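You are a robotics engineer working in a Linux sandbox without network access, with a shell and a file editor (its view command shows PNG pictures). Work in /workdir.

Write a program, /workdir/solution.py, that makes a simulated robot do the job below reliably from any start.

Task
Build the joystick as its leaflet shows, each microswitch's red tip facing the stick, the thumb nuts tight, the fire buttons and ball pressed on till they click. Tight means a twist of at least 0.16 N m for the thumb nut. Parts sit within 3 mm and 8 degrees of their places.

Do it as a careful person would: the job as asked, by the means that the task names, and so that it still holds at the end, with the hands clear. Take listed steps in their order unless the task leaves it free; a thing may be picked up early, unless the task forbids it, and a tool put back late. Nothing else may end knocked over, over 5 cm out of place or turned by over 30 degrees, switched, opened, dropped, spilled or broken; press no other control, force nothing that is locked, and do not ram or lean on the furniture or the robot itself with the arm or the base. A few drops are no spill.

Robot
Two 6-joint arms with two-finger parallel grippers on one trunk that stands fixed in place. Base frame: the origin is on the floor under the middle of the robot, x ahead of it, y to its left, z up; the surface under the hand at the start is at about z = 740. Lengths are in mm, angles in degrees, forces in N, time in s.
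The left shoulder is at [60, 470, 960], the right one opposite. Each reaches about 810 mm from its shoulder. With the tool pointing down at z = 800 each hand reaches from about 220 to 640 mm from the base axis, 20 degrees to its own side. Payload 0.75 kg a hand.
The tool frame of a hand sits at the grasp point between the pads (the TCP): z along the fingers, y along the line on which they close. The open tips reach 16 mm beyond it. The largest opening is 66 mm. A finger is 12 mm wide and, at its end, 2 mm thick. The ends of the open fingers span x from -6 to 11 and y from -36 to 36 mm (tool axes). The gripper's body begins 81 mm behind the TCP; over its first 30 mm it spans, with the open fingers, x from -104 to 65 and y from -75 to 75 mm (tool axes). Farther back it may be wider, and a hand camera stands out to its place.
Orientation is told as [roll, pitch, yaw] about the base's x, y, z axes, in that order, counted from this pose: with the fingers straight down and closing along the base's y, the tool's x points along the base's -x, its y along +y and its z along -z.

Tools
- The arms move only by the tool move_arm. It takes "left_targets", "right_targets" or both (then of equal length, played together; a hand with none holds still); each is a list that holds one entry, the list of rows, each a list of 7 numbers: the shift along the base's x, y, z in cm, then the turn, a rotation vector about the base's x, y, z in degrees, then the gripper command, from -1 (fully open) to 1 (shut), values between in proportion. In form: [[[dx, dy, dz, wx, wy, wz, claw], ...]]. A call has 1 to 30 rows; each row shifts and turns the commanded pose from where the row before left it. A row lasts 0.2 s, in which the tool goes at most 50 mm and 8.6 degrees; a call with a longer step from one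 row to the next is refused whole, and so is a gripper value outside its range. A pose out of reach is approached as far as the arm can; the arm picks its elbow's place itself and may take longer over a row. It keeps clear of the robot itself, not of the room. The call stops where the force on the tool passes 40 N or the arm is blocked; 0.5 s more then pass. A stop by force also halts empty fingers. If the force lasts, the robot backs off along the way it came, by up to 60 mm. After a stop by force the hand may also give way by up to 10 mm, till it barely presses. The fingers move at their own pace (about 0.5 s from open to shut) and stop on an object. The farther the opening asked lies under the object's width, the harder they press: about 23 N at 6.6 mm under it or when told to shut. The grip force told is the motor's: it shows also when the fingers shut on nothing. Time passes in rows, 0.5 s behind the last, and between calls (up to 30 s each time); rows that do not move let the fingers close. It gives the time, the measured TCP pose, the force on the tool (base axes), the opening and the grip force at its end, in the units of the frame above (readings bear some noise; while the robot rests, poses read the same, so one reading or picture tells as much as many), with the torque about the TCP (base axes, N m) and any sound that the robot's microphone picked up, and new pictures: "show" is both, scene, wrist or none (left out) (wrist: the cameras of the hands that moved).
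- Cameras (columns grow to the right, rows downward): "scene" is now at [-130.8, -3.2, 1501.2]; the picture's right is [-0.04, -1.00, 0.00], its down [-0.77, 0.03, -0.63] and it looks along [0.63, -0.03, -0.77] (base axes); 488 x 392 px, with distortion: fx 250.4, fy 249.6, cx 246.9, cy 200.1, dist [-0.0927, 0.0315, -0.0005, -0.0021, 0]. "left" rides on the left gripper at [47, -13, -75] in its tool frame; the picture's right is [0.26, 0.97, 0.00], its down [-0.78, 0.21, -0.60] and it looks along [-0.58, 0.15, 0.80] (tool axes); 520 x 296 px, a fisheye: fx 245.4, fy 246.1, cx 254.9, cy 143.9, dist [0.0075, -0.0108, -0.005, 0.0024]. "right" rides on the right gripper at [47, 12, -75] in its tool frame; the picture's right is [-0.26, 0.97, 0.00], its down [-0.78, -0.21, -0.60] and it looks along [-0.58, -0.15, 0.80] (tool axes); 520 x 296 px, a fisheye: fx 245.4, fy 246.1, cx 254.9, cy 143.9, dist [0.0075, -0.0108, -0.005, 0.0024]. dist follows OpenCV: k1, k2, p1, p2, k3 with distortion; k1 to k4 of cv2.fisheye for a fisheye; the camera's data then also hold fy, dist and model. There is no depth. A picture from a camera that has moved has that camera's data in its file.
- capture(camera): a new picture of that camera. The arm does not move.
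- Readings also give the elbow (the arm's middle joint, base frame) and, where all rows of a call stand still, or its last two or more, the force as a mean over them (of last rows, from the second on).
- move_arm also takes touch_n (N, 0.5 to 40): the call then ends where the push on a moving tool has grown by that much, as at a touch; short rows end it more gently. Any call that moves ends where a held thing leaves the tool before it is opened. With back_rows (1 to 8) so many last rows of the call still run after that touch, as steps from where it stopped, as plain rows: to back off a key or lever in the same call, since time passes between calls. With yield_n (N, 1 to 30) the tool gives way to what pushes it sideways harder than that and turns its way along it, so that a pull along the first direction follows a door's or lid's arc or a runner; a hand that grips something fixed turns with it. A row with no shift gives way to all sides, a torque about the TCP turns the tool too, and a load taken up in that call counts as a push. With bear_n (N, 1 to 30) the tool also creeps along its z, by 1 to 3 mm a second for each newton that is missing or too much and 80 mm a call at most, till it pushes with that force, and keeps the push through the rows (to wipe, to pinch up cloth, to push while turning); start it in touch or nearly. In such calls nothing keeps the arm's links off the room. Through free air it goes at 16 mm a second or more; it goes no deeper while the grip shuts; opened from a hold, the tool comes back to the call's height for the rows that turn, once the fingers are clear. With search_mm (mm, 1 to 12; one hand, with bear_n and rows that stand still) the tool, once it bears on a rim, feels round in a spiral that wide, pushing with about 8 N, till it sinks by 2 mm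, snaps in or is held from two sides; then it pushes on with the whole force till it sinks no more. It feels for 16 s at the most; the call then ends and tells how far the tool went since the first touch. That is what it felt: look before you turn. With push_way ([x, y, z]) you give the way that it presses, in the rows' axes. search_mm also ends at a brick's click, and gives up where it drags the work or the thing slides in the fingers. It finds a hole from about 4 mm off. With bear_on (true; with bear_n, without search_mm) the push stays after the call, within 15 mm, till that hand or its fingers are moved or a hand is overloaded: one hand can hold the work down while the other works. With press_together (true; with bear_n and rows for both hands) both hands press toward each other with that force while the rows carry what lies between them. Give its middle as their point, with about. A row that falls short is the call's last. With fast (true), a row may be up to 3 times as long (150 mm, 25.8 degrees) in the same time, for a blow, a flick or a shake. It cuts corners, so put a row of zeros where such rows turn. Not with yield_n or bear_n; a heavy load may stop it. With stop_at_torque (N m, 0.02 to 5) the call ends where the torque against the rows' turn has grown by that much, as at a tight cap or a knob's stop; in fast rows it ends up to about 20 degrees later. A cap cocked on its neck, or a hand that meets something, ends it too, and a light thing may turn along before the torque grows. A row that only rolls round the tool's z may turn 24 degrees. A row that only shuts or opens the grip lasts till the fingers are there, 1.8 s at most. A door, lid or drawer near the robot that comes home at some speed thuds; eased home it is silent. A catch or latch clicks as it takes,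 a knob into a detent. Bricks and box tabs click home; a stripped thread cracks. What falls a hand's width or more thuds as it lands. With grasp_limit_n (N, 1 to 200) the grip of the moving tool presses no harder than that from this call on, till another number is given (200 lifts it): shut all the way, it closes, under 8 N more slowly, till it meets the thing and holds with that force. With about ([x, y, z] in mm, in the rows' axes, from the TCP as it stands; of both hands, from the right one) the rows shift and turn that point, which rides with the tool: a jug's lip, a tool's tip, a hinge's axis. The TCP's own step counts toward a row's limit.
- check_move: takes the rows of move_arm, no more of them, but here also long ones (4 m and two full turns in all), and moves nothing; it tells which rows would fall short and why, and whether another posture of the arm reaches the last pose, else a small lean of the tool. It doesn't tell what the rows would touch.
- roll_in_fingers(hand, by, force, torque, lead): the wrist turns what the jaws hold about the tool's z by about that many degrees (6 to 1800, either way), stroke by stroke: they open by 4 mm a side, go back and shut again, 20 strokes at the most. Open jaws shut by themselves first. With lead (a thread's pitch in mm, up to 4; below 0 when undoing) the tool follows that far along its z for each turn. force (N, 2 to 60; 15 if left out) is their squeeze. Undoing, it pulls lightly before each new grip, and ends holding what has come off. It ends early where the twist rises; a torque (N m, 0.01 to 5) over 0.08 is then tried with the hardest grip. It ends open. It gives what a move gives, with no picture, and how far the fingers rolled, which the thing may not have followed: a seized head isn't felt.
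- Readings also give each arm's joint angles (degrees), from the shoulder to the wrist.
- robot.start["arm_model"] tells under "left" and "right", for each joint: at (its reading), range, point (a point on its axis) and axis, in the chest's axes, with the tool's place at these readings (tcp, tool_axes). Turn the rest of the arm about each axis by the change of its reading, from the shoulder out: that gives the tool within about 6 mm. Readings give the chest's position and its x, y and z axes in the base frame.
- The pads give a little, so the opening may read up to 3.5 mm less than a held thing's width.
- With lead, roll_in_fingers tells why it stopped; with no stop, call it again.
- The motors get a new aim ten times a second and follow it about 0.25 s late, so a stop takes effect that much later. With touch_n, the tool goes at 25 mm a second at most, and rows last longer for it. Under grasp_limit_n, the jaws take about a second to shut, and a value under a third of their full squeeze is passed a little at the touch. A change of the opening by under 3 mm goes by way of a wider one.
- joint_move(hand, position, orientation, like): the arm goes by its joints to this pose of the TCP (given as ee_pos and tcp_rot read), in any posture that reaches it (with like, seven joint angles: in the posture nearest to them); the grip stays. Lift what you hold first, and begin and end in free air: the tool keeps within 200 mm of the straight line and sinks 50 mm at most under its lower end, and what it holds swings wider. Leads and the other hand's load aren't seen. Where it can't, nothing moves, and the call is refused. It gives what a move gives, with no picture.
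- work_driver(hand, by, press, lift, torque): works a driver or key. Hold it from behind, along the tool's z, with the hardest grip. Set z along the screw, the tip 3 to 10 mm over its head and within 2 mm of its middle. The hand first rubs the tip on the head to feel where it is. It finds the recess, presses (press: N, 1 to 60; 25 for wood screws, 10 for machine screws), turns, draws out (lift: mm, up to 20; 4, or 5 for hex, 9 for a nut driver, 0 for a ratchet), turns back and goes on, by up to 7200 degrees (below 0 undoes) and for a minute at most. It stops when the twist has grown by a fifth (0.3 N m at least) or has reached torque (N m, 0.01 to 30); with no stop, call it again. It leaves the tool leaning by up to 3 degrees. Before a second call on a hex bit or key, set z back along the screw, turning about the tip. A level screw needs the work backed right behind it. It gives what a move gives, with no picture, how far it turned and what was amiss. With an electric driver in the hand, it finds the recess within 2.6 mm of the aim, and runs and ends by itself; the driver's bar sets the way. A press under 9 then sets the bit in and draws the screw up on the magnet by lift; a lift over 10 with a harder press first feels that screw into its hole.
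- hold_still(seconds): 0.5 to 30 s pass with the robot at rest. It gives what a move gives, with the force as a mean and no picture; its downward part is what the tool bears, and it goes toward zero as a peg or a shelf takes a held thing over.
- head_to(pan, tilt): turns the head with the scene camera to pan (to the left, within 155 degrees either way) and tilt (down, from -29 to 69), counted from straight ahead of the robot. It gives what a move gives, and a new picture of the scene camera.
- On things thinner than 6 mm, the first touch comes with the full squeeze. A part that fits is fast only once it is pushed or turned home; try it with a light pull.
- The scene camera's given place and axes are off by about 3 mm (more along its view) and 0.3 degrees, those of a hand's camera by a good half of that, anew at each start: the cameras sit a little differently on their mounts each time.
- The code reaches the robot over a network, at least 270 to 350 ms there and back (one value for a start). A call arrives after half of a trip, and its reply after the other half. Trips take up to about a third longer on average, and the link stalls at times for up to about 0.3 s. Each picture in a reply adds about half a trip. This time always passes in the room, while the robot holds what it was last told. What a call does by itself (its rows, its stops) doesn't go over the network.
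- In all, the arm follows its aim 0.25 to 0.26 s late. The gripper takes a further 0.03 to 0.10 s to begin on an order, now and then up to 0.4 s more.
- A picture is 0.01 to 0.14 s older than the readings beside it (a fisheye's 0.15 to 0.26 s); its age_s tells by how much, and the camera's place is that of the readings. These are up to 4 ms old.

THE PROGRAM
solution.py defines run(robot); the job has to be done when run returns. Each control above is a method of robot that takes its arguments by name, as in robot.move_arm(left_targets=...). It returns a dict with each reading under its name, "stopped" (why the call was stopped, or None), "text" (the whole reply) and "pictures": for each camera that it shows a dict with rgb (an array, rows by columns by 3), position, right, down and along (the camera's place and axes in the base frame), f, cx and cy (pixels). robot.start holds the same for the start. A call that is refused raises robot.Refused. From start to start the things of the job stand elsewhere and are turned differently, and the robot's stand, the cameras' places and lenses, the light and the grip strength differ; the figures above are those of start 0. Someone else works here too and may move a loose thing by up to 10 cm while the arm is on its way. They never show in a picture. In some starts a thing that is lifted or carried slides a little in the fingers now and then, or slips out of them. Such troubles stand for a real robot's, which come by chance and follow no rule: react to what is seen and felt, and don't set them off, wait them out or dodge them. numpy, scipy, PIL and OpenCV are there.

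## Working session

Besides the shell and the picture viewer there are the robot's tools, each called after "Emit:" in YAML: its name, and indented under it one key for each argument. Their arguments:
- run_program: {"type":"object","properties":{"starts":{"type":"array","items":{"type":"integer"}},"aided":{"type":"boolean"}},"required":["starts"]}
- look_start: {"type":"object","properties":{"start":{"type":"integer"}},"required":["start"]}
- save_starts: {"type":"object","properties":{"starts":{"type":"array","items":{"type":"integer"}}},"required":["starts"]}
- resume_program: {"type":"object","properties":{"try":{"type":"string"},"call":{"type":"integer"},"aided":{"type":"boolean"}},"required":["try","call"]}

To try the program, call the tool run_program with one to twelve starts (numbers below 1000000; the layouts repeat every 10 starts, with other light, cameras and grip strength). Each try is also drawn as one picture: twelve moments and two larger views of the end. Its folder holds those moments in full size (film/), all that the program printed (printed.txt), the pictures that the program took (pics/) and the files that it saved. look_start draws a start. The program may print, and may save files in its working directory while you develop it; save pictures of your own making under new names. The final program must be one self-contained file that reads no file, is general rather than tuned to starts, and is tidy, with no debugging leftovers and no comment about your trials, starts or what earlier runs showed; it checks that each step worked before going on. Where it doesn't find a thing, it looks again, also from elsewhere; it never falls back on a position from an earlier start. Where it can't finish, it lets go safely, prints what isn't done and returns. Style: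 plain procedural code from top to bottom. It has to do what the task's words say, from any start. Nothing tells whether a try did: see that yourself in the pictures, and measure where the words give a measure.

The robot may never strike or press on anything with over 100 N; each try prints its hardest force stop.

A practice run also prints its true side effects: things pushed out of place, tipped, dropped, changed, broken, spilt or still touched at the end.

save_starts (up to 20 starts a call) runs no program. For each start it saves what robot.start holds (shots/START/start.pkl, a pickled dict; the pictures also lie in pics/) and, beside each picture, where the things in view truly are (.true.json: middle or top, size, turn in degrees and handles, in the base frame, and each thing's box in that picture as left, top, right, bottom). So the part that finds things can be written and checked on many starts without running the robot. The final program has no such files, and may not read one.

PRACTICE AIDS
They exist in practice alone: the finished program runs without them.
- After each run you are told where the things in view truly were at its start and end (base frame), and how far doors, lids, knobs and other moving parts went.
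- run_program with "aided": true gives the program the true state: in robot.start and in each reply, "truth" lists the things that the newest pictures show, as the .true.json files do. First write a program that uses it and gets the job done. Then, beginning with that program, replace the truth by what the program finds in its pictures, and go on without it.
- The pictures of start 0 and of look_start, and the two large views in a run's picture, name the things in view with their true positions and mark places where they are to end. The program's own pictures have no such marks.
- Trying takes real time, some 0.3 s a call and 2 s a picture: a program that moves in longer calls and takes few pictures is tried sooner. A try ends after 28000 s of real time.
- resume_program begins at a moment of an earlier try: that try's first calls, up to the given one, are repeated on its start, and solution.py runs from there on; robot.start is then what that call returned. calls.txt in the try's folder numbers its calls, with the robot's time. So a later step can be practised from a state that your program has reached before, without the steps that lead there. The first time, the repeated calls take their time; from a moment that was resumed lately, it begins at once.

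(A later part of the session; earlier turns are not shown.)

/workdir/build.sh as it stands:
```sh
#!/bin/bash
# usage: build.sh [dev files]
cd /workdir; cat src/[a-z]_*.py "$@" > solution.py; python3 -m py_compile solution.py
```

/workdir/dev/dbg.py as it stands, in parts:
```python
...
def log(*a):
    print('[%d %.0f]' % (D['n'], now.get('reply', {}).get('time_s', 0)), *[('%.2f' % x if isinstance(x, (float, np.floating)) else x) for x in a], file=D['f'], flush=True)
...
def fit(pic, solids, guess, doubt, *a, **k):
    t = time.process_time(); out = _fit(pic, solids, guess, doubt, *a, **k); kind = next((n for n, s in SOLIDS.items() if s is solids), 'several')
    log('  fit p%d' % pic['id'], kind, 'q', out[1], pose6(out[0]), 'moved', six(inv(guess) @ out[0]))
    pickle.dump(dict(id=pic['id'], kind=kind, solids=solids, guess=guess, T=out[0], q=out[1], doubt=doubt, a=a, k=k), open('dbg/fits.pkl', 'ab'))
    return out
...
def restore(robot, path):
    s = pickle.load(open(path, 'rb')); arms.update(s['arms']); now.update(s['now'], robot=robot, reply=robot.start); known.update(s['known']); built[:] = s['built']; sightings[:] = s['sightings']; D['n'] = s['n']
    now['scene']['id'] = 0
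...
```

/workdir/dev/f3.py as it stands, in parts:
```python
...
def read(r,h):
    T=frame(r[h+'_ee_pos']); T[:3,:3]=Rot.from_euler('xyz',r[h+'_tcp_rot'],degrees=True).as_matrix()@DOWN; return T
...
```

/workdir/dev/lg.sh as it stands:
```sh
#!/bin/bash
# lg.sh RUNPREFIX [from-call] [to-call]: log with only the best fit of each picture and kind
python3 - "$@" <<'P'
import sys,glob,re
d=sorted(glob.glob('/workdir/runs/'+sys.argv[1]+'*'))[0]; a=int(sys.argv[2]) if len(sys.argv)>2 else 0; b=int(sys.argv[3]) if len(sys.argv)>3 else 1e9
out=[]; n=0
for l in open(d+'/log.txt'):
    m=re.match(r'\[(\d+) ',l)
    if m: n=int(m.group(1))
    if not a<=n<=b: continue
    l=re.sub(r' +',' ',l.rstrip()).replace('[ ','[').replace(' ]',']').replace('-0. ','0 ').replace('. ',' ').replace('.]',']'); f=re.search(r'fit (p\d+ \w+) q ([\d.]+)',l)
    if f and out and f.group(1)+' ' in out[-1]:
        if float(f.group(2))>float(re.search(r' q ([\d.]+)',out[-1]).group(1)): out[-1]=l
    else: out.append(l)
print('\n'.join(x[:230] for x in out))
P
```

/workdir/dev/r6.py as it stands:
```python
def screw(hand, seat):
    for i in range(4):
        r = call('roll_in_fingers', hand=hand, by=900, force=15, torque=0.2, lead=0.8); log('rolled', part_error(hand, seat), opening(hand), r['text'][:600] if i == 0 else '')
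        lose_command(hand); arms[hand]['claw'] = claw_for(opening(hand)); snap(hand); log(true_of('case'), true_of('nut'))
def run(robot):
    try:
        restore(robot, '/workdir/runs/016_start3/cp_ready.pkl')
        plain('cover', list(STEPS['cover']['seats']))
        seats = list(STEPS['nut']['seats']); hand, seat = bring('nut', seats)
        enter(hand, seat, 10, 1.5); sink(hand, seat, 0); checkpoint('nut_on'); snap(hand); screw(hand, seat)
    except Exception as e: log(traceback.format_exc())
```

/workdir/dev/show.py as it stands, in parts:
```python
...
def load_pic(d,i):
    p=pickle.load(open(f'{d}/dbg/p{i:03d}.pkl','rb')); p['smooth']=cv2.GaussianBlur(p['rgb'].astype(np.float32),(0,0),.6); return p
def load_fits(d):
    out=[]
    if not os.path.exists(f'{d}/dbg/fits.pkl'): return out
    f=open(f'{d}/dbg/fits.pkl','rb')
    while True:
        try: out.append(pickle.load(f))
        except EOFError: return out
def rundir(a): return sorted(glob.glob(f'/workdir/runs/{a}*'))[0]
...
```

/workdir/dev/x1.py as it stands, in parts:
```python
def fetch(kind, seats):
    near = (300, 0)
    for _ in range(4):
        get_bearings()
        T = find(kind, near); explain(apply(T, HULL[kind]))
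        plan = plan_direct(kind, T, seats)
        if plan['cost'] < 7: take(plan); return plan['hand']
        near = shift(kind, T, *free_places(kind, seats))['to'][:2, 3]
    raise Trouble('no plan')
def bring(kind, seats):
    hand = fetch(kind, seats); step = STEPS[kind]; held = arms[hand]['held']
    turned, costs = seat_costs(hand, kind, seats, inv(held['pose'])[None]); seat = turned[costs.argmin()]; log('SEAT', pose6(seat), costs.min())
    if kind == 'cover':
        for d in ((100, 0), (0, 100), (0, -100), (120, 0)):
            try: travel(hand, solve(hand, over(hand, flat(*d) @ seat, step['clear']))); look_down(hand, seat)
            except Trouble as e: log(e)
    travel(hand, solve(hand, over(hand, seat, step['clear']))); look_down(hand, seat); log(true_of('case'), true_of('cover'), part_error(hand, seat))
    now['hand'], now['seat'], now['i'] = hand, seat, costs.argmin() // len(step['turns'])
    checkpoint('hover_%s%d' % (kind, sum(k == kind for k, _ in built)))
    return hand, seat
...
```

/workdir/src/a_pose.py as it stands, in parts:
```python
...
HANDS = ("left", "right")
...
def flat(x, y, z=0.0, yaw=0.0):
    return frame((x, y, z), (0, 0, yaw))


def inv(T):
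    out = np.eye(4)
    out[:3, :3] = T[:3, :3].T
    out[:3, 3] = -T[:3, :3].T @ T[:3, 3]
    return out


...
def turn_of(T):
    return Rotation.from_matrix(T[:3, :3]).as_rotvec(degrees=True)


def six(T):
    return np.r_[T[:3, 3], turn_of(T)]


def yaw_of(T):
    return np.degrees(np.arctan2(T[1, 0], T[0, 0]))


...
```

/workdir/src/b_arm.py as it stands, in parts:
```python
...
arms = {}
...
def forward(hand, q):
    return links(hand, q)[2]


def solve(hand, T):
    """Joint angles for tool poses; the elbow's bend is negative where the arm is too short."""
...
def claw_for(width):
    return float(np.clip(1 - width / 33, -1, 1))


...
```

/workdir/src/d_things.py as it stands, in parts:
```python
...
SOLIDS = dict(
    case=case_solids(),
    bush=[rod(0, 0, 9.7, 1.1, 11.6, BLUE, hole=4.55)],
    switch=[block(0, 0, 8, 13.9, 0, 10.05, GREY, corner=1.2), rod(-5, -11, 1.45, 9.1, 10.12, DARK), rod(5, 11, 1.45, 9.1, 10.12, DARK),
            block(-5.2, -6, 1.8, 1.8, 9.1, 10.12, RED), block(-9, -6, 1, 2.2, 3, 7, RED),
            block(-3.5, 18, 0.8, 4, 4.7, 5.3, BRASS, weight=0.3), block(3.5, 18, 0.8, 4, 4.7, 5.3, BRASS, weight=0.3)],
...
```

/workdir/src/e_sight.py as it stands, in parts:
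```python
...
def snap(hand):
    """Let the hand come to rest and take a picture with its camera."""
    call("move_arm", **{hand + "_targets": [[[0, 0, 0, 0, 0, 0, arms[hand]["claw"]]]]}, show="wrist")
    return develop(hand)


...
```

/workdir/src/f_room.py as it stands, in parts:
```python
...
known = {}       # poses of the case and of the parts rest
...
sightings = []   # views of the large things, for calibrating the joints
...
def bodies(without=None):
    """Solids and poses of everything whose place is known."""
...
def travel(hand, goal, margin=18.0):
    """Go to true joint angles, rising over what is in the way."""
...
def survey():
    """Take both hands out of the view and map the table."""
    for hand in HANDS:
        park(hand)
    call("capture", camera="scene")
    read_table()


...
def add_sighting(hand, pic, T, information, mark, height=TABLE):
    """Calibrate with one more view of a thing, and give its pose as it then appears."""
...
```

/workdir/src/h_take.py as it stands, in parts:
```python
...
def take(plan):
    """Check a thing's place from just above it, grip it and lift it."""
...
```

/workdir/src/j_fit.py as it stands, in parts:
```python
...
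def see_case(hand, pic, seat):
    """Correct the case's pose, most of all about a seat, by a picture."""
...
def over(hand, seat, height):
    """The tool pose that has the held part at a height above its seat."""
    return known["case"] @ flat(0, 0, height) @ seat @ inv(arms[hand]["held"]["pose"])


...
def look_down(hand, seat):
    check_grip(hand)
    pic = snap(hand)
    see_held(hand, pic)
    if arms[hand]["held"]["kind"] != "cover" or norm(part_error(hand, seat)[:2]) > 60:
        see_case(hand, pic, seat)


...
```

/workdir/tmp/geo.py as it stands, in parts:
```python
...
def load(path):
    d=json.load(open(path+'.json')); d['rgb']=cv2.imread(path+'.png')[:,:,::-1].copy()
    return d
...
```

```bash
cd /workdir && dev/lg.sh 020 73
```

```text
[73 209] taken, width 41.90 force [20.9, 11.1, -8.0]
[73 209] SEAT [0 0 37 0 0] 0.00
[75 217] fit p4 cover q 0.76 [285.6 -129.6 835.6 0.7 -90] moved [-0.1 0.1 -0.2 0.6 -0.2 -0]
[75 217] fit p4 several q 0.86 [281.4 -31.4 739.7 0.3 -89.3] moved [0.4 -2.7 -0.3 -0.2 -0.3 0.3]
[77 221] fit p5 cover q 0.78 [380.5 -31.6 831.6 1 -89] moved [0 0 0.1 -0.2 -0.3 0.1]
[77 221] fit p5 several q 0.84 [283.4 -32.5 740.4 0.1 -89.4] moved [1.1 1.9 0.4 0 0.1 -0.1]
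[79 227] fit p6 cover q 0.62 [183 -31.2 832.1 0.4 -89.1] moved [0 0 -0.2 0.2 -0.2 -0]
[79 227] fit p6 several q 0.00 [283.4 -32.5 740 0 -89.4] moved [0 0 0 0 0 0]
[79 227] the case is not where it was
[81 233] fit p7 cover q 0.71 [283.2 -153.9 832.6 0.2 -89.7] moved [-0.1 0.1 0 0.2 -0.2 0]
[81 233] fit p7 several q 0.87 [280.7 -31.7 739.7 0.5 -89.4] moved [-0.8 -2.6 -0.3 -0.1 -0.5 -0]
[83 237] fit p8 cover q 0.65 [282.5 -30.3 835.3 0.9 -89.7] moved [0 0.1 -0.2 0.7 -0.2 -0.1]
[83 237] [([284.0, -27.0, 765.0], -89.0, 0)] [([283.0, -26.0, 844.0], -89.0, 0)] [-0.6 1.6 58.6]
[83 237] CHECKPOINT hover_cover0
[85 240] fit p9 cover q 0.66 [281.4 -28.3 797.3 0.3 -89.3] moved [-0.1 0.1 -0.1 0.3 -0.2 0]
[86 242] lined [-2.1 0.6 20.5] 1
[87 244] at [-0.3 -0.7 12.8] tool [-0.6 -0.4] F [-1 -3 5] dq [-0.01 0.84 0.08 0.24 -0.23 -0.24]
[88 245] at [-1.2 -0.3 12.5] tool [0 -1.2] F [0 2 6] dq [0 0.05 0.05 -0.27 -0.35 0.4]
[90 248] fit p10 cover q 0.62 [281.4 -29.7 795.3 0.2 -89.3] moved [-0.1 0.1 -0.1 0.4 -0.2 -0]
[95 255] lined [-1.6 1 19.2] 5
[96 257] at [0.3 0.2 12.6] tool [0.1 0.4] F [0 -1 6] dq [0.01 0.75 0.06 -0.02 -0.13 -0.15]
[97 258] at [0 0.4 12.3] tool [0.4 0.1] F [1 0 6] dq [-0.02 0 0.09 -0.14 -0.26 0.21]
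[99 262] fit p11 cover q 0.64 [281.3 -29.8 795.8 0.2 -89.3] moved [-0.1 0.1 -0.1 0.4 -0.2 -0]
[103 267] lined [-2.1 0.4 19.4] 4
[104 269] at [1.3 -0.9 13] tool [-1.2 1] F [-2 -3 4] dq [0.07 0.7 0.08 0 0.32 0.07]
[105 270] at [1.3 -1.1 12.9] tool [-1.3 1] F [-2 -3 4] dq [0.03 0.04 -0.06 -0.03 0.1 0.23]
[107 273] fit p12 cover q 0.66 [281.6 -29.9 795.9 0.6 -89.7] moved [0 0 -0.1 0.3 0 -0.1]
[115 283] lined [-3.2 0.8 21.1] 8
[116 285] at [-2 -0.2 12.6] tool [0.3 -1.9] F [-1 -2 4] dq [-0.02 0.97 0.04 0.07 -0.44 -0.08]
[117 287] at [-2 -0.1 12.6] tool [0.4 -1.9] F [-1 -6 6] dq [-0.01 0 -0.01 0 0 -0.02]
[119 289] fit p13 cover q 0.66 [279.8 -30.7 795.5 0.3 -89.3] moved [-0.1 0.1 -0.1 0.5 -0.1 -0.1]
[123 294] lined [-1.1 0.5 19.7] 4
[124 297] at [1 -0.3 12.1] tool [-0.5 0.9] F [-2 -1 6] dq [-0.02 0.88 0.01 0.06 -0.11 -0.02]
[125 298] at [1.1 -0.1 12.2] tool [-0.4 1] F [-1 1 7] dq [0.03 0.02 0 -0.18 0.04 0.08]
[126 299] at [-0.2 0.6 12.2] tool [0.6 -0.1] F [-4 -15 5] dq [-0.1 0.2 -0.43 0.31 0.13 -0.31]
[127 301] at [-1 1 11.8] tool [1.1 -0.7] F [-3 -14 5] dq [0.03 0.28 -0.41 0 0.32 -0.02]
[129 304] fit p14 cover q 0.66 [283.5 -29.3 796 0.3 -89.5] moved [-0.1 0.1 -0.1 0.5 -0.1 -0.1]
[134 310] lined [-2.7 1.4 20.2] 5
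[135 312] at [-0.6 0.9 13] tool [1 -0.4] F [-4 -8 5] dq [-0.11 0.83 -0.03 0.29 -0.11 -0.49]
[136 313] at [-0.8 1.2 13.2] tool [1.2 -0.4] F [-4 -14 6] dq [-0.05 0.07 -0.19 0.2 0.17 -0.32]
[138 316] fit p15 cover q 0.67 [280.6 -29.8 795.7 0.3 -89.1] moved [-0.1 0.1 -0.1 0.6 0 -0.1]
[146 326] lined [-2.5 0.4 20.9] 8
[147 329] at [-0.3 -0.7 12.6] tool [-0.5 -0.4] F [0 -4 5] dq [0.07 0.98 0.04 -0.23 -0.08 0.59]
[148 330] at [-0.4 -0.6 12.5] tool [-0.4 -0.6] F [-1 -4 7] dq [0.05 0.05 -0.03 -0.18 0.02 0.27]
[150 333] fit p16 cover q 0.64 [280 -29.4 795.8 0 -89.5] moved [-0.1 0.1 -0.1 0.7 0 -0.1]
[158 343] lined [-2.4 -1.5 20.1] 8
[159 345] at [0.6 -2.3 13.1] tool [-2.2 0] F [-2 -10 4] dq [-0.03 0.84 -0.07 0.17 0.3 0.03]
[160 346] at [0.9 -2.7 13.2] tool [-2.6 0.2] F [-3 -10 3] dq [0.01 -0.02 -0.02 0.13 0.14 0.09]
[162 349] fit p17 cover q 0.66 [281.8 -30.5 796.5 0.1 -89.5] moved [-0.1 0.1 -0.1 0.6 0 -0.1]
[170 359] lined [-1.2 1.6 20.6] 8
[171 362] at [0 0.3 12.6] tool [0.2 0.1] F [-2 -4 5] dq [0.03 0.92 0.02 0.08 -0.32 0.02]
[172 363] at [-0.2 0.2 12.5] tool [0.3 -0.1] F [-1 -8 6] dq [0 0.03 -0.04 0 -0.01 0.18]
[174 366] fit p18 cover q 0.65 [282.6 -28.9 796.6 0.6 -89.4] moved [-0.1 0.1 -0.1 0.7 0 -0.1]
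[178 371] lined [-2.2 1.9 20.2] 4
[179 373] at [0 0.4 12.6] tool [0.4 0.1] F [-5 -10 6] dq [-0.01 0.88 -0.05 0.35 0.03 -0.16]
[180 374] at [-0.1 0.4 12.5] tool [0.4 0] F [-2 -8 6] dq [0.01 0.04 -0.06 -0.01 0.06 0.11]
[182 377] fit p19 cover q 0.69 [278.8 -31 795.7 0.3 -89.5] moved [-0.2 0.1 -0.1 0.7 0.1 -0.1]
[190 387] lined [-3 -0.3 20.7] 8
[191 389] at [-0.9 -0.6 12.6] tool [-0.3 -1] F [-5 -14 6] dq [-0.05 1.04 -0.18 0.01 0.07 0.34]
[192 391] at [-1.1 -0.4 12.7] tool [-0.1 -1.2] F [-5 -13 5] dq [0.05 0.06 -0.09 -0.16 0.07 0.05]
[194 394] fit p20 cover q 0.64 [282.2 -28.1 794 0.1 -89.6] moved [-0.2 0.1 -0.1 0.8 0.1 -0.1]
[197 398] lined [-2.3 1.1 17.6] 3
[198 400] at [-1.2 0.6 12.6] tool [0.8 -1] F [-1 -1 6] dq [-0.02 0.56 0.04 0.01 -0.19 0.36]
[199 401] at [-1.7 0.7 12.4] tool [1 -1.4] F [-1 0 4] dq [0.01 0.03 0.02 -0.14 -0.17 0.13]
[201 404] fit p21 cover q 0.69 [281.8 -30.6 796.9 0.3 -89.4] moved [-0.2 0.1 -0.1 0.8 0.1 -0.1]
[209 414] lined [-0.4 0.2 19.1] 8
[210 416] at [1.9 -1.2 12.3] tool [-1.5 1.6] F [-2 -4 6] dq [-0.03 0.7 0.12 0.27 -0.12 -0.22]
[211 417] at [1.9 -1.3 12.3] tool [-1.6 1.5] F [-2 -8 5] dq [0.01 0 0.01 0 0 0.02]
[212 419] at [1.4 -0.6 12.3] tool [-0.9 1.2] F [-5 -14 6] dq [0.03 0.08 -0.09 -0.29 -0.01 0.05]
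[213 420] at [0.9 -0.4 12.4] tool [-0.6 0.7] F [-4 -14 7] dq [0.01 0.1 -0.22 0.04 0.14 0.03]
[215 423] fit p22 cover q 0.67 [279.6 -29.5 795.2 0.5 -89.6] moved [-0.1 0 -0.2 0.4 0 -0.1]
[223 433] lined [-3.7 0.7 20.8] 8
[224 436] at [-1.5 0 12.5] tool [0.4 -1.5] F [-1 0 6] dq [-0.07 0.98 -0.05 0.17 -0.11 0.13]
[225 437] at [-1.7 -0.1 12.5] tool [0.3 -1.6] F [0 0 6] dq [-0.01 -0.03 0.06 0.02 -0.13 -0.01]
[227 440] fit p23 cover q 0.66 [281.3 -30.3 796.3 0.2 -89.5] moved [-0.2 0.1 -0.2 0.9 0.2 -0.1]
[235 450] lined [-1.9 1.2 20.1] 8
[236 452] at [0.7 0 12.2] tool [-0.2 0.6] F [-3 -2 5] dq [-0.01 0.89 0.04 0.13 -0.03 0.13]
[237 453] at [0.7 0 12.2] tool [-0.2 0.6] F [-1 -1 7] dq [0 0 0 0 0 0]
[238 455] at [-0.5 0.8 12.7] tool [0.8 -0.2] F [-4 -14 6] dq [-0.02 0.23 -0.57 0.11 0.46 -0.03]
[239 456] at [-0.8 1.4 11.6] tool [1.4 -0.4] F [1 2 9] dq [0.03 0.16 0.02 -0.39 -0.19 0.37]
[239 456] Traceback (most recent call last):
 File "solution.py", line 1419, in run
 plain('cover', list(STEPS['cover']['seats']))
 ~~~~~^^^^^^^^^^^^^^^^^^^^^^^^^^^^^^^^^^^^^^^^
 File "solution.py", line 1404, in plain
 enter(hand, seat, step['entry'], 2.3); log('IN'); sink(hand, seat, step['release']); del now['seat']
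 ~~~~~^^^^^^^^^^^^^^^^^^^^^^^^^^^^^^^^
 File "solution.py", line 1312, in enter
 raise Trouble(f"the {arms[hand]['held']['kind']} does not go in")
<run_path>.Trouble: the cover does not go in
```

```bash
cd /workdir/dev && python3 show.py 020 4 5 9 12 -s 1.5 -c 2
```

```text
(no output)
```

View /workdir/tmp/a.png

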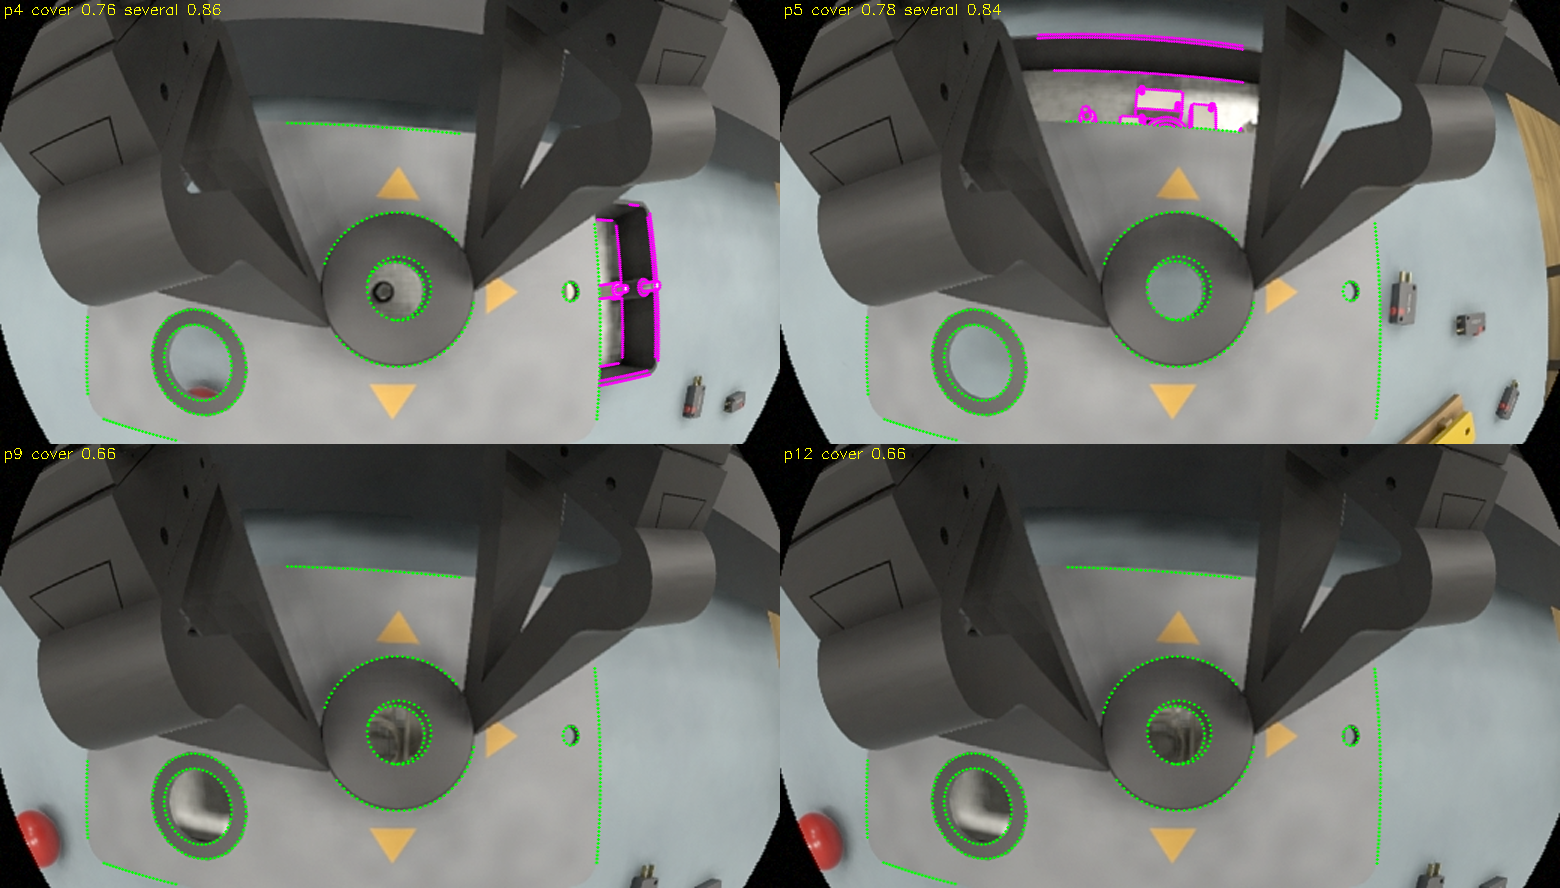

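```bash
cd /workdir/dev && ls ../runs/*/cp_ready.pkl && cat > c1.py <<'P'
from lib import *
for f in sorted(glob.glob('/workdir/runs/01[4-8]*/cp_ready.pkl')):
    s=pickle.load(open(f,'rb')); arms.update(s['arms']); sightings[:]=s['sightings']
    print(f,[arms[h]['offset'] for h in HANDS])
    Ts=[forward(x['hand'],x['joints']+arms[x['hand']]['offset'])@arms[x['hand']]['mount']@x['seen'] for x in sightings]
    for x,T in zip(sightings,Ts):
        m=np.mean([np.r_[M[:2,3],yaw_of(M)] for y,M in zip(sightings,Ts) if y['mark']==x['mark']],0)
        print(x['hand'][0],x['mark'],x['joints'].round(),(T[:3,3]-[m[0],m[1],740]).round(1),turn_of(T@inv(flat(0,0,0,m[2]))).round(2))
P
python3 c1.py | head -60
```

```text
../runs/012_start6/cp_ready.pkl
../runs/013_start3/cp_ready.pkl
../runs/015_start3/cp_ready.pkl
../runs/016_start3/cp_ready.pkl
/workdir/runs/015_start3/cp_ready.pkl [array([ 0.12,  0.03,  0.15, -2.06, -1.47,  4.97]), array([-1.  , -0.26,  0.78,  0.71,  1.13, -0.04])]
r 1 [ 54. -46.  64.  -0.  73.  -6.] [-0.1 -0.2  0. ] [-0.2   0.03 -0.03]
r 1 [ 51. -42.  58.  -0.  73. -69.] [ 0.   0.1 -0.2] [-0.14 -0.19  0.03]
r 1 [ 62. -42.  58.  -1.  73.  62.] [-0.2  0.2  0.2] [-0.01  0.23 -0.01]
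l 1 [-64. -32.  36.   0.  84. -79.] [0.4 0.  0.4] [ 0.28 -0.46 -0.  ]
l 1 [-55. -31.  38.   2.  85.  61.] [-0.3 -0.  -0.3] [-0.42  0.49  0.08]
l 1 [-59. -38.  50.   2.  79.  -4.] [ 0.2 -0.1 -0.5] [-0.1  -0.03 -0.06]
r 2 [ 70. -47.  64.  -1.  71. 100.] [-0.2  0.4 -0. ] [ 0.07  0.19 -0.03]
r 2 [ 65. -56.  80.  -1.  64.   4.] [-0.1 -0.2 -0.1] [-0.03  0.01  0.05]
r 2 [ 58. -47.  65.  -1.  70. -93.] [0.3 0.4 0.5] [-0.02 -0.28 -0.05]
r 2 [  62.  -62.   93.    1.   34. -164.] [ 0.2 -0.5  0.3] [-0.07 -0.15 -0.03]
l 2 [-61. -36.  44.   2.  83.  85.] [-0.4 -0.1  0. ] [0.09 0.2  0.08]
l 2 [-67. -46.  65.   2.  73. -12.] [-0.1 -0.  -0.4] [-0.06 -0.28  0.01]
l 2 [-71. -36.  46.   2.  81. -91.] [ 0.2 -0.2 -0.1] [-0.04 -0.26  0.01]
l 2 [ -68.  -41.   55.    2.   66. -163.] [-0.   0.2  0. ] [ 0.17  0.42 -0.04]
/workdir/runs/016_start3/cp_ready.pkl [array([ 0.14,  0.08,  0.06, -2.01, -1.4 ,  4.86]), array([-1.04, -0.15,  0.61,  0.74,  1.2 , -0.22])]
r 1 [ 54. -46.  65.  -0.  72.  -5.] [-0.  -0.  -0.1] [-0.09  0.02  0.03]
r 1 [ 51. -42.  57.   0.  73. -69.] [0.  0.  0.2] [-0.09 -0.16 -0.05]
r 1 [ 62. -43.  59.  -1.  72.  62.] [-0.1  0.2  0.2] [-0.01  0.19 -0.03]
l 1 [-64. -32.  36.   0.  84. -79.] [0.4 0.1 0.3] [ 0.36 -0.42  0.04]
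l 1 [-54. -31.  37.   2.  86.  61.] [-0.3 -0.1 -0.3] [-0.35  0.55  0.09]
l 1 [-59. -38.  50.   2.  79.  -4.] [ 0.1 -0.2 -0.2] [-0.12  0.02 -0.08]
r 2 [ 70. -46.  64.  -1.  71. 100.] [-0.2  0.6  0.1] [ 0.12  0.21 -0.02]
r 2 [ 64. -56.  80.  -1.  64.   4.] [-0.2 -0.3 -0.3] [-0.15 -0.04  0.03]
r 2 [ 58. -46.  65.  -1.  70. -92.] [0.3 0.2 0.3] [ 0.02 -0.24 -0.06]
r 2 [  62.  -62.   92.    1.   34. -165.] [ 0.2 -0.5  0.3] [-0.12 -0.12  0.  ]
l 2 [-60. -35.  43.   2.  83.  85.] [-0.2 -0.1 -0.1] [-0.01  0.22  0.12]
l 2 [-67. -45.  64.   2.  74. -11.] [-0.2 -0.  -0.5] [-0.12 -0.26 -0.02]
l 2 [-71. -36.  46.   2.  81. -91.] [ 0.1 -0.1 -0.2] [ 0.01 -0.25 -0.01]
l 2 [ -68.  -41.   54.    3.   66. -164.] [0.1 0.3 0.1] [ 0.23  0.27 -0.03]
```

```bash
cd /workdir/dev && python3 - <<'P'
from show import *
d=rundir('020'); F=load_fits(d)
for i in (4,5,6,7,8,9):
    p=load_pic(d,i); print(i,p['joints'].round(1).tolist())
    for f in F:
        if f['id']==i and f['kind']=='several' and f['q']>0:
            T,q,I=fit(p,f['solids'],f['T'],(30,30,30,9,9,9),(3,2,2,2),f['a'][1],(0,0,37)); print('  free',q,T[:3,3],turn_of(T@flat(0,0,0,89.6)),np.sqrt(np.diag(np.linalg.inv(I))))
P
cd /workdir; cat > dev/r7.py <<'P'
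def run(robot):
    restore(robot, '/workdir/runs/016_start3/cp_ready.pkl'); survey(); hand='right'; arms[hand]['claw']=claw_for(42)
    for i in (4,5,6,7,8,9,4,9):
        p=pickle.load(open('/workdir/runs/020_start3/dbg/p%03d.pkl'%i,'rb'))
        travel(hand,p['joints']+arms[hand]['offset']); pic=snap(hand)
        T,q,I=fit(pic,SOLIDS['case'],known['case'],(30,30,30,9,9,9)); log(i,T[:3,3],np.array2string(turn_of(T@flat(0,0,0,89.6)),precision=2))
        T,q,I=fit(pic,SOLIDS['case'],known['case'],(3,3,1.5,.4,.4,2))
P
./build.sh dev/dbg.py dev/x1.py dev/r7.py
```

```text
4 [68.5, -63.9, 104.0, -32.1, 37.1, -104.3]
  free 0.8692886061307113 [281.41 -31.29 739.97] [-0.54  0.27  0.31] [0.43 0.42 0.53 0.27 0.36 0.29]
5 [62.3, -42.8, 68.3, -22.5, 48.2, -122.2]
  free 0.8382601351351351 [283.35 -32.49 740.41] [0.21 0.05 0.07] [0.31 0.34 0.48 0.24 0.53 0.45]
6 [86.1, -52.7, 86.1, -29.9, 49.8, -93.0]
7 [66.9, -66.9, 109.3, -32.5, 34.4, -104.8]
  free 0.8755115961800819 [280.71 -31.78 739.85] [-0.66  0.04  0.15] [0.24 0.2  0.35 0.18 0.22 0.16]
8 [73.7, -49.6, 80.0, -27.9, 47.7, -106.4]
9 [73.5, -45.7, 81.4, -29.3, 42.5, -103.9]
```

Emit:
resume_program:
  try: "016_start3"
  call: 61

```text
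start 3: the program ran to its end; ended at 214 s after 17 calls; force stops 0; side effects: none; picture: runs/021_start3/film.png
truly, at the start (base frame, mm): joystick case middle [364.0, -24.0, 765.0], turned 123.0 degrees; centring bush middle [587.0, 78.0, 746.0], turned 170.0 degrees; microswitch middle [702.0, 300.0, 745.0], turned 24.0 degrees; microswitch middle [377.0, 155.0, 745.0], turned 82.0 degrees; microswitch middle [401.0, 231.0, 745.0], turned -179.0 degrees; microswitch middle [475.0, 304.0, 745.0], turned 56.0 degrees; stick shaft middle [536.0, 191.0, 788.0], turned -65.0 degrees; gate plate middle [500.0, 174.0, 761.0], turned -65.0 degrees; joystick cover middle [653.0, -160.0, 747.0], turned -88.0 degrees; dust washer middle [519.0, 36.0, 745.0], turned 33.0 degrees; thumb nut middle [578.0, -335.0, 747.0], turned 5.0 degrees; fire button middle [447.0, -415.0, 754.0], turned -102.0 degrees; thumb nut middle [666.0, -326.0, 747.0], turned 146.0 degrees; fire button middle [516.0, -48.0, 754.0], turned 130.0 degrees; ball top middle [362.0, -205.0, 756.0], turned -72.0 degrees; parts rest middle [516.0, 181.0, 749.0], turned -65.0 degrees
truly, at the end (base frame, mm): joystick case middle [284.0, -27.0, 765.0], turned -89.0 degrees; microswitch middle [702.0, 300.0, 745.0], turned 24.0 degrees; microswitch middle [377.0, 155.0, 745.0], turned 82.0 degrees; microswitch middle [401.0, 231.0, 745.0], turned -179.0 degrees; microswitch middle [475.0, 304.0, 745.0], turned 56.0 degrees; stick shaft middle [536.0, 191.0, 788.0], turned -65.0 degrees; gate plate middle [500.0, 174.0, 761.0], turned -65.0 degrees; joystick cover middle [653.0, -160.0, 747.0], turned -88.0 degrees; dust washer middle [519.0, 36.0, 745.0], turned 33.0 degrees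; thumb nut middle [578.0, -335.0, 747.0], turned 5.0 degrees; fire button middle [516.0, -48.0, 754.0], turned 130.0 degrees; ball top middle [362.0, -205.0, 756.0], turned -72.0 degrees; parts rest middle [516.0, 181.0, 749.0], turned -65.0 degrees
```

```bash
cd /workdir && cat runs/021*/log.txt | cut -c1-120
```

```text
[61 178] SURVEY
[64 186]   fit p2 case q 0.90 [281.1 -31.8 740.    0.4 -89.3] moved [ 0.8 -3.1 -0.  -0.3 -0.2  0.3]
[64 186] 4 [281.1 -31.8 740. ] [-0.2   0.29  0.3 ]
[64 186]   fit p2 case q 0.91 [281.1 -31.8 740.    0.3 -89.3] moved [ 0.8 -3.1 -0.  -0.3 -0.2  0.3]
[66 190]   fit p3 case q 0.89 [283.4 -32.6 740.4   0.3 -89.3] moved [ 1.6 -0.7  0.4  0.1 -0.2  0.3]
[66 190] 5 [283.4 -32.6 740.4] [-0.23 -0.14  0.31]
[66 190]   fit p3 case q 0.90 [283.4 -32.6 740.3   0.2 -89.3] moved [ 1.6 -0.7  0.3  0.1 -0.2  0.3]
[68 194]   fit p4 case q 0.98 [283.4 -31.  739.4   0.7 -89.2] moved [ 0.1 -0.7 -0.6 -0.7  0.   0.4]
[68 194] 6 [283.4 -31.  739.4] [0.04 0.65 0.43]
[68 194]   fit p4 case q 0.98 [283.4 -31.  739.4   0.6 -89.2] moved [ 0.1 -0.7 -0.6 -0.6  0.   0.4]
[70 199]   fit p5 case q 0.90 [280.5 -31.8 739.7   0.5 -89.3] moved [ 0.8 -3.7 -0.3 -0.5 -0.1  0.3]
[70 199] 7 [280.5 -31.8 739.7] [-0.15  0.46  0.32]
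[70 199]   fit p5 case q 0.90 [280.5 -31.8 739.7   0.4 -89.3] moved [ 0.8 -3.6 -0.3 -0.4 -0.1  0.3]
[72 203]   fit p6 case q 0.91 [283.2 -31.7 739.9   0.3 -89.3] moved [ 0.8 -0.9 -0.1 -0.2 -0.2  0.3]
[72 203] 8 [283.2 -31.7 739.9] [-0.24  0.21  0.32]
[72 203]   fit p6 case q 0.90 [283.3 -31.7 739.9   0.3 -89.3] moved [ 0.8 -0.9 -0.1 -0.2 -0.2  0.3]
[74 206]   fit p7 case q 0.92 [283.3 -32.  740.3   0.4 -89.3] moved [ 1.  -0.8  0.3 -0.3 -0.3  0.2]
[74 206] 9 [283.3 -32.  740.3] [-0.33  0.25  0.27]
[74 206]   fit p7 case q 0.93 [283.3 -32.  740.3   0.4 -89.3] moved [ 1.  -0.8  0.3 -0.2 -0.3  0.2]
[76 210]   fit p8 case q 0.92 [281.1 -32.1 740.    0.3 -89.3] moved [ 1.1 -3.1  0.  -0.3 -0.   0.3]
[76 210] 4 [281.1 -32.1 740. ] [-0.02  0.29  0.32]
[76 210]   fit p8 case q 0.92 [281.1 -32.1 740.    0.2 -89.3] moved [ 1.1 -3.   0.  -0.2 -0.   0.3]
[78 214]   fit p9 case q 0.92 [283.1 -31.8 740.1   0.4 -89.4] moved [ 0.9 -1.   0.1 -0.2 -0.4  0.2]
[78 214] 9 [283.1 -31.8 740.1] [-0.37  0.25  0.25]
[78 214]   fit p9 case q 0.91 [283.1 -31.8 740.1   0.4 -89.4] moved [ 0.9 -1.   0.1 -0.2 -0.3  0.2]
```

```bash
cd /workdir/dev && cat > c2.py <<'P'
from show import *
s=pickle.load(open('/workdir/runs/016_start3/cp_ready.pkl','rb')); arms.update(s['arms']); sightings[:]=s['sightings']
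d=rundir('021'); F=load_fits(d)
for f in F[::2]:
    p=load_pic(d,f['id']); T,q,I=fit(p,SOLIDS['case'],f['T'],(30,30,30,9,9,9),(3,2,2))
    add_sighting('right',p,T,I,2)
print([arms[h]['offset'] for h in HANDS])
Ts=[forward(x['hand'],x['joints']+arms[x['hand']]['offset'])@arms[x['hand']]['mount']@x['seen'] for x in sightings]
for x,T in zip(sightings,Ts):
    m=np.mean([np.r_[M[:2,3],yaw_of(M)] for y,M in zip(sightings,Ts) if y['mark']==x['mark']],0)
    if x['hand']=='right': print(x['hand'][0],x['mark'],x['joints'].round(),(T[:3,3]-[m[0],m[1],740]).round(1),turn_of(T@inv(flat(0,0,0,m[2]))).round(2))
P
python3 c2.py
```

```text
[array([ 0.19, -0.31,  0.77, -2.  , -1.67,  5.1 ]), array([-0.91,  0.33, -0.24,  0.74,  1.74,  0.18])]
r 1 [ 54. -46.  65.  -0.  72.  -5.] [ 0.4  0.1 -0.2] [-0.24  0.12 -0.01]
r 1 [ 51. -42.  57.   0.  73. -69.] [0.3 0.2 0.1] [-0.23 -0.05 -0.09]
r 1 [ 62. -43.  59.  -1.  72.  62.] [-0.3  0.   0.1] [-0.16  0.27 -0.08]
r 2 [ 70. -46.  64.  -1.  71. 100.] [-0.3  0.1  0.2] [-0.04  0.27 -0.09]
r 2 [ 64. -56.  80.  -1.  64.   4.] [ 0.5 -0.3 -0.1] [-0.31  0.04 -0.03]
r 2 [ 58. -46.  65.  -1.  70. -92.] [0.8 0.2 0.4] [-0.13 -0.15 -0.12]
r 2 [  62.  -62.   92.    1.   34. -165.] [0.4 0.2 0.6] [-0.19  0.12 -0.01]
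r 2 [  68.  -63.  104.  -31.   37. -105.] [-0.5  0.4  0.4] [-0.2   0.21 -0.  ]
r 2 [  63.  -43.   69.  -23.   48. -122.] [ 0.1 -0.5  0.3] [-0.22 -0.11  0.04]
r 2 [ 86. -52.  85. -30.  50. -93.] [-0.3  0.1 -0.3] [0.08 0.56 0.11]
r 2 [  67.  -67.  109.  -32.   35. -105.] [-0.7  0.4  0.2] [-0.15  0.36  0.02]
r 2 [  74.  -50.   81.  -28.   48. -106.] [-0.1 -0.   0. ] [-0.22  0.17  0.02]
r 2 [  73.  -45.   80.  -29.   43. -104.] [ 0.  -0.3  0.2] [-0.32  0.18 -0.03]
r 2 [  69.  -64.  104.  -32.   37. -104.] [-0.5  0.1  0.6] [-0.01  0.18  0.02]
r 2 [  73.  -45.   81.  -29.   42. -104.] [-0.1 -0.1 -0. ] [-0.36  0.17 -0.05]
```

```bash
cd /workdir
python3 - <<'P'
s=open('dev/x1.py').read()
s=s.replace('''    if kind == 'cover':
        for d in ((100, 0), (0, 100), (0, -100), (120, 0)):
            try: travel(hand, solve(hand, over(hand, flat(*d) @ seat, step['clear']))); look_down(hand, seat)
            except Trouble as e: log(e)
''','')
s=s.replace('''        if plan['cost'] < 7: take(plan); return plan['hand']
''','''        if plan['cost'] < 7:
            if kind == 'cover':
                h = plan['hand']; travel(h, solve(h, known['case'] @ flat(0, 0, 18) @ seats[0] @ plan['grip'])); see_case(h, snap(h), seats[0])
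            take(plan); return plan['hand']
''')
open('dev/x1.py','w').write(s)
P
./build.sh dev/dbg.py dev/x1.py dev/r6.py
```

```text
(no output)
```

Emit:
resume_program:
  try: "016_start3"
  call: 61
  aided: true

```text
start 3: the program ran to its end; ended at 252 s after 37 calls; force stops 0; side effects: none; picture: runs/022_start3/film.png
truly, at the start (base frame, mm): joystick case middle [364.0, -24.0, 765.0], turned 123.0 degrees; centring bush middle [587.0, 78.0, 746.0], turned 170.0 degrees; microswitch middle [702.0, 300.0, 745.0], turned 24.0 degrees; microswitch middle [377.0, 155.0, 745.0], turned 82.0 degrees; microswitch middle [401.0, 231.0, 745.0], turned -179.0 degrees; microswitch middle [475.0, 304.0, 745.0], turned 56.0 degrees; stick shaft middle [536.0, 191.0, 788.0], turned -65.0 degrees; gate plate middle [500.0, 174.0, 761.0], turned -65.0 degrees; joystick cover middle [653.0, -160.0, 747.0], turned -88.0 degrees; dust washer middle [519.0, 36.0, 745.0], turned 33.0 degrees; thumb nut middle [578.0, -335.0, 747.0], turned 5.0 degrees; fire button middle [447.0, -415.0, 754.0], turned -102.0 degrees; thumb nut middle [666.0, -326.0, 747.0], turned 146.0 degrees; fire button middle [516.0, -48.0, 754.0], turned 130.0 degrees; ball top middle [362.0, -205.0, 756.0], turned -72.0 degrees; parts rest middle [516.0, 181.0, 749.0], turned -65.0 degrees
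truly, at the end (base frame, mm): joystick case middle [284.0, -27.0, 765.0], turned -89.0 degrees; microswitch middle [702.0, 300.0, 745.0], turned 24.0 degrees; microswitch middle [377.0, 155.0, 745.0], turned 82.0 degrees; microswitch middle [401.0, 231.0, 745.0], turned -179.0 degrees; microswitch middle [475.0, 304.0, 745.0], turned 56.0 degrees; stick shaft middle [536.0, 191.0, 788.0], turned -65.0 degrees; gate plate middle [500.0, 174.0, 761.0], turned -65.0 degrees; joystick cover middle [284.0, -28.0, 787.0], turned -89.0 degrees; dust washer middle [519.0, 36.0, 745.0], turned 33.0 degrees; thumb nut middle [578.0, -335.0, 747.0], turned 5.0 degrees; fire button middle [516.0, -48.0, 754.0], turned 130.0 degrees; ball top middle [362.0, -205.0, 756.0], turned -72.0 degrees; parts rest middle [516.0, 181.0, 749.0], turned -65.0 degrees
```

```bash
cd /workdir && dev/lg.sh 022 64 | cut -c1-200 | head -70
```

```text
[64 185] fit p2 cover q 0.65 [650.2 -168.7 739.5 0.2 -88] moved [0.6 0.6 -0.5 0.1 -0.2 -1.3]
[67 197] fit p3 several q 0.91 [283.3 -32.2 740.4 0.3 -89.3] moved [1.2 -0.9 0.4 -0.1 -0.2 0.3]
[67 197] TAKE right cover cost 3.6 tilt 24 at [650.2 -168.7 740 0 -88] q [30 -14 32 -7 49 -163]
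[69 204] fit p4 cover q 0.54 [651 -168.2 738.9 0.3 -88] moved [-0.2 -0.2 -1.1 0.1 -0.2 0]
[71 207] settle [-0.2 0.8 2.3] -> [-0.1 -0.1 0.3] 1
[73 210] settle [-0.5 -0.2 -1.7] -> [0.4 -0.2 -0.9] 1
[75 213] taken, width 42.10 force [22.5, 13.2, -7.8]
[75 213] SEAT [0 0 37 0 0] 0.00
[77 221] fit p5 cover q 0.63 [281.7 -32.5 832.5 0.4 -89.3] moved [-0.1 -0.2 -0.4 0.7 0 -0.1]
[77 221] [([284.0, -27.0, 765.0], -89.0, 0)] [([283.0, -28.0, 842.0], -89.0, 0)] [0.6 -1.8 55.2]
[77 221] CHECKPOINT hover_cover0
[79 225] fit p6 cover q 0.65 [283 -30.3 795.2 0.2 -89.5] moved [0 0 0 0.1 0 0]
[87 235] lined [-1.5 0.5 18.2] 8
[88 237] at [1.3 -1.4 11.2] tool [-1.6 0.9] F [-4 -12 3] dq [-0.01 0.66 0.22 0.36 -0.12 0.03]
[89 239] at [-0.9 -0.1 9.1] tool [0.1 -0.9] F [-2 -6 4] dq [-0.08 0.34 -0.08 -0.43 -0.75 0.7]
[89 239] IN
[90 240] at [-0.3 -0.3 5.7] tool [-0.2 -0.4] F [2 3 4] dq [0 0.44 -0.05 0.03 -0.1 -0.35]
[91 242] at [-0.2 -0.4 1.2] tool [-0.3 -0.3] F [1 2 6] dq [0.06 0.51 0.16 -0.55 -0.56 0.5]
[92 243] at [-0.1 -0.4 0.8] tool [-0.4 -0.2] F [1 5 7] dq [0 0.01 0.07 -0.03 -0.11 -0.04]
[93 245] at [-0.1 -0.4 0.8] tool [-0.4 -0.2] F [-3 -9 5] dq [0 0 0 0 0 0]
[98 252] fit p7 several q 0.07 [283.6 -32.6 743.8 0.4 -89] moved [0.4 0.3 3.8 0.2 -0.3 0.3]
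[98 252] Traceback (most recent call last):
 File "solution.py", line 1418, in run
 plain('cover', list(STEPS['cover']['seats']))
 ~~~~~^^^^^^^^^^^^^^^^^^^^^^^^^^^^^^^^^^^^^^^^
 File "solution.py", line 1404, in plain
 let_go(hand, opening(hand) + 3.2, 30); set_fingers(hand, 60); result(hand, kind, seat)
 ~~~~~~^^^^^^^^^^^^^^^^^^
 File "solution.py", line 1399, in result
 pic = snap(hand); see_case(hand, pic, seat)
 ~~~~~~~~^^^^^^^^^^^^^^^^^
 File "solution.py", line 1240, in see_case
 raise Trouble("the case is not where it was")
<run_path>.Trouble: the case is not where it was
```

```bash
cd /workdir && python3 - <<'P'
s=open('dev/x1.py').read()
s=s.replace('''    pic = snap(hand); see_case(hand, pic, seat)
    T, q, _ = fit(pic, SOLIDS[kind], known['case'] @ seat, (2, 2, 3, 5, 5, 5), (6, 4, 3, 2, 2), bodies()); log('RESULT', kind, q, six(inv(known['case'] @ seat) @ T))''','''    pic = snap(hand)
    if kind != 'cover': see_case(hand, pic, seat)
    T, q, _ = fit(pic, SOLIDS[kind], known['case'] @ seat, (2, 2, 3, 5, 5, 5), (6, 4, 3, 2, 2), bodies()); log('RESULT', kind, q, six(inv(known['case'] @ seat) @ T))''')
open('dev/x1.py','w').write(s)
P
./build.sh dev/dbg.py dev/x1.py dev/r6.py
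```

```text
(no output)
```

Emit:
resume_program:
  try: "016_start3"
  call: 61
  aided: true

```text
start 3: the program ran to its end; ended at 429 s after 71 calls; force stops 0; side effects: none; picture: runs/023_start3/film.png
truly, at the start (base frame, mm): joystick case middle [364.0, -24.0, 765.0], turned 123.0 degrees; centring bush middle [587.0, 78.0, 746.0], turned 170.0 degrees; microswitch middle [702.0, 300.0, 745.0], turned 24.0 degrees; microswitch middle [377.0, 155.0, 745.0], turned 82.0 degrees; microswitch middle [401.0, 231.0, 745.0], turned -179.0 degrees; microswitch middle [475.0, 304.0, 745.0], turned 56.0 degrees; stick shaft middle [536.0, 191.0, 788.0], turned -65.0 degrees; gate plate middle [500.0, 174.0, 761.0], turned -65.0 degrees; joystick cover middle [653.0, -160.0, 747.0], turned -88.0 degrees; dust washer middle [519.0, 36.0, 745.0], turned 33.0 degrees; thumb nut middle [578.0, -335.0, 747.0], turned 5.0 degrees; fire button middle [447.0, -415.0, 754.0], turned -102.0 degrees; thumb nut middle [666.0, -326.0, 747.0], turned 146.0 degrees; fire button middle [516.0, -48.0, 754.0], turned 130.0 degrees; ball top middle [362.0, -205.0, 756.0], turned -72.0 degrees; parts rest middle [516.0, 181.0, 749.0], turned -65.0 degrees
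truly, at the end (base frame, mm): joystick case middle [286.0, -27.0, 765.0], turned -88.0 degrees; microswitch middle [702.0, 300.0, 745.0], turned 24.0 degrees; microswitch middle [377.0, 155.0, 745.0], turned 82.0 degrees; microswitch middle [401.0, 231.0, 745.0], turned -179.0 degrees; microswitch middle [475.0, 304.0, 745.0], turned 56.0 degrees; stick shaft middle [536.0, 191.0, 788.0], turned -65.0 degrees; gate plate middle [500.0, 174.0, 761.0], turned -65.0 degrees; joystick cover middle [287.0, -26.0, 787.0], turned -88.0 degrees; dust washer middle [519.0, 36.0, 745.0], turned 33.0 degrees; thumb nut middle [262.0, -100.0, 755.0], turned -113.0 degrees; fire button middle [447.0, -415.0, 754.0], turned -102.0 degrees; fire button middle [516.0, -48.0, 754.0], turned 130.0 degrees; ball top middle [362.0, -205.0, 756.0], turned -72.0 degrees; parts rest middle [516.0, 181.0, 749.0], turned -65.0 degrees; eight keycap middle [480.0, -468.0, 746.0], turned -105.0 degrees; seven keycap middle [535.0, -468.0, 746.0], turned -114.0 degrees
```

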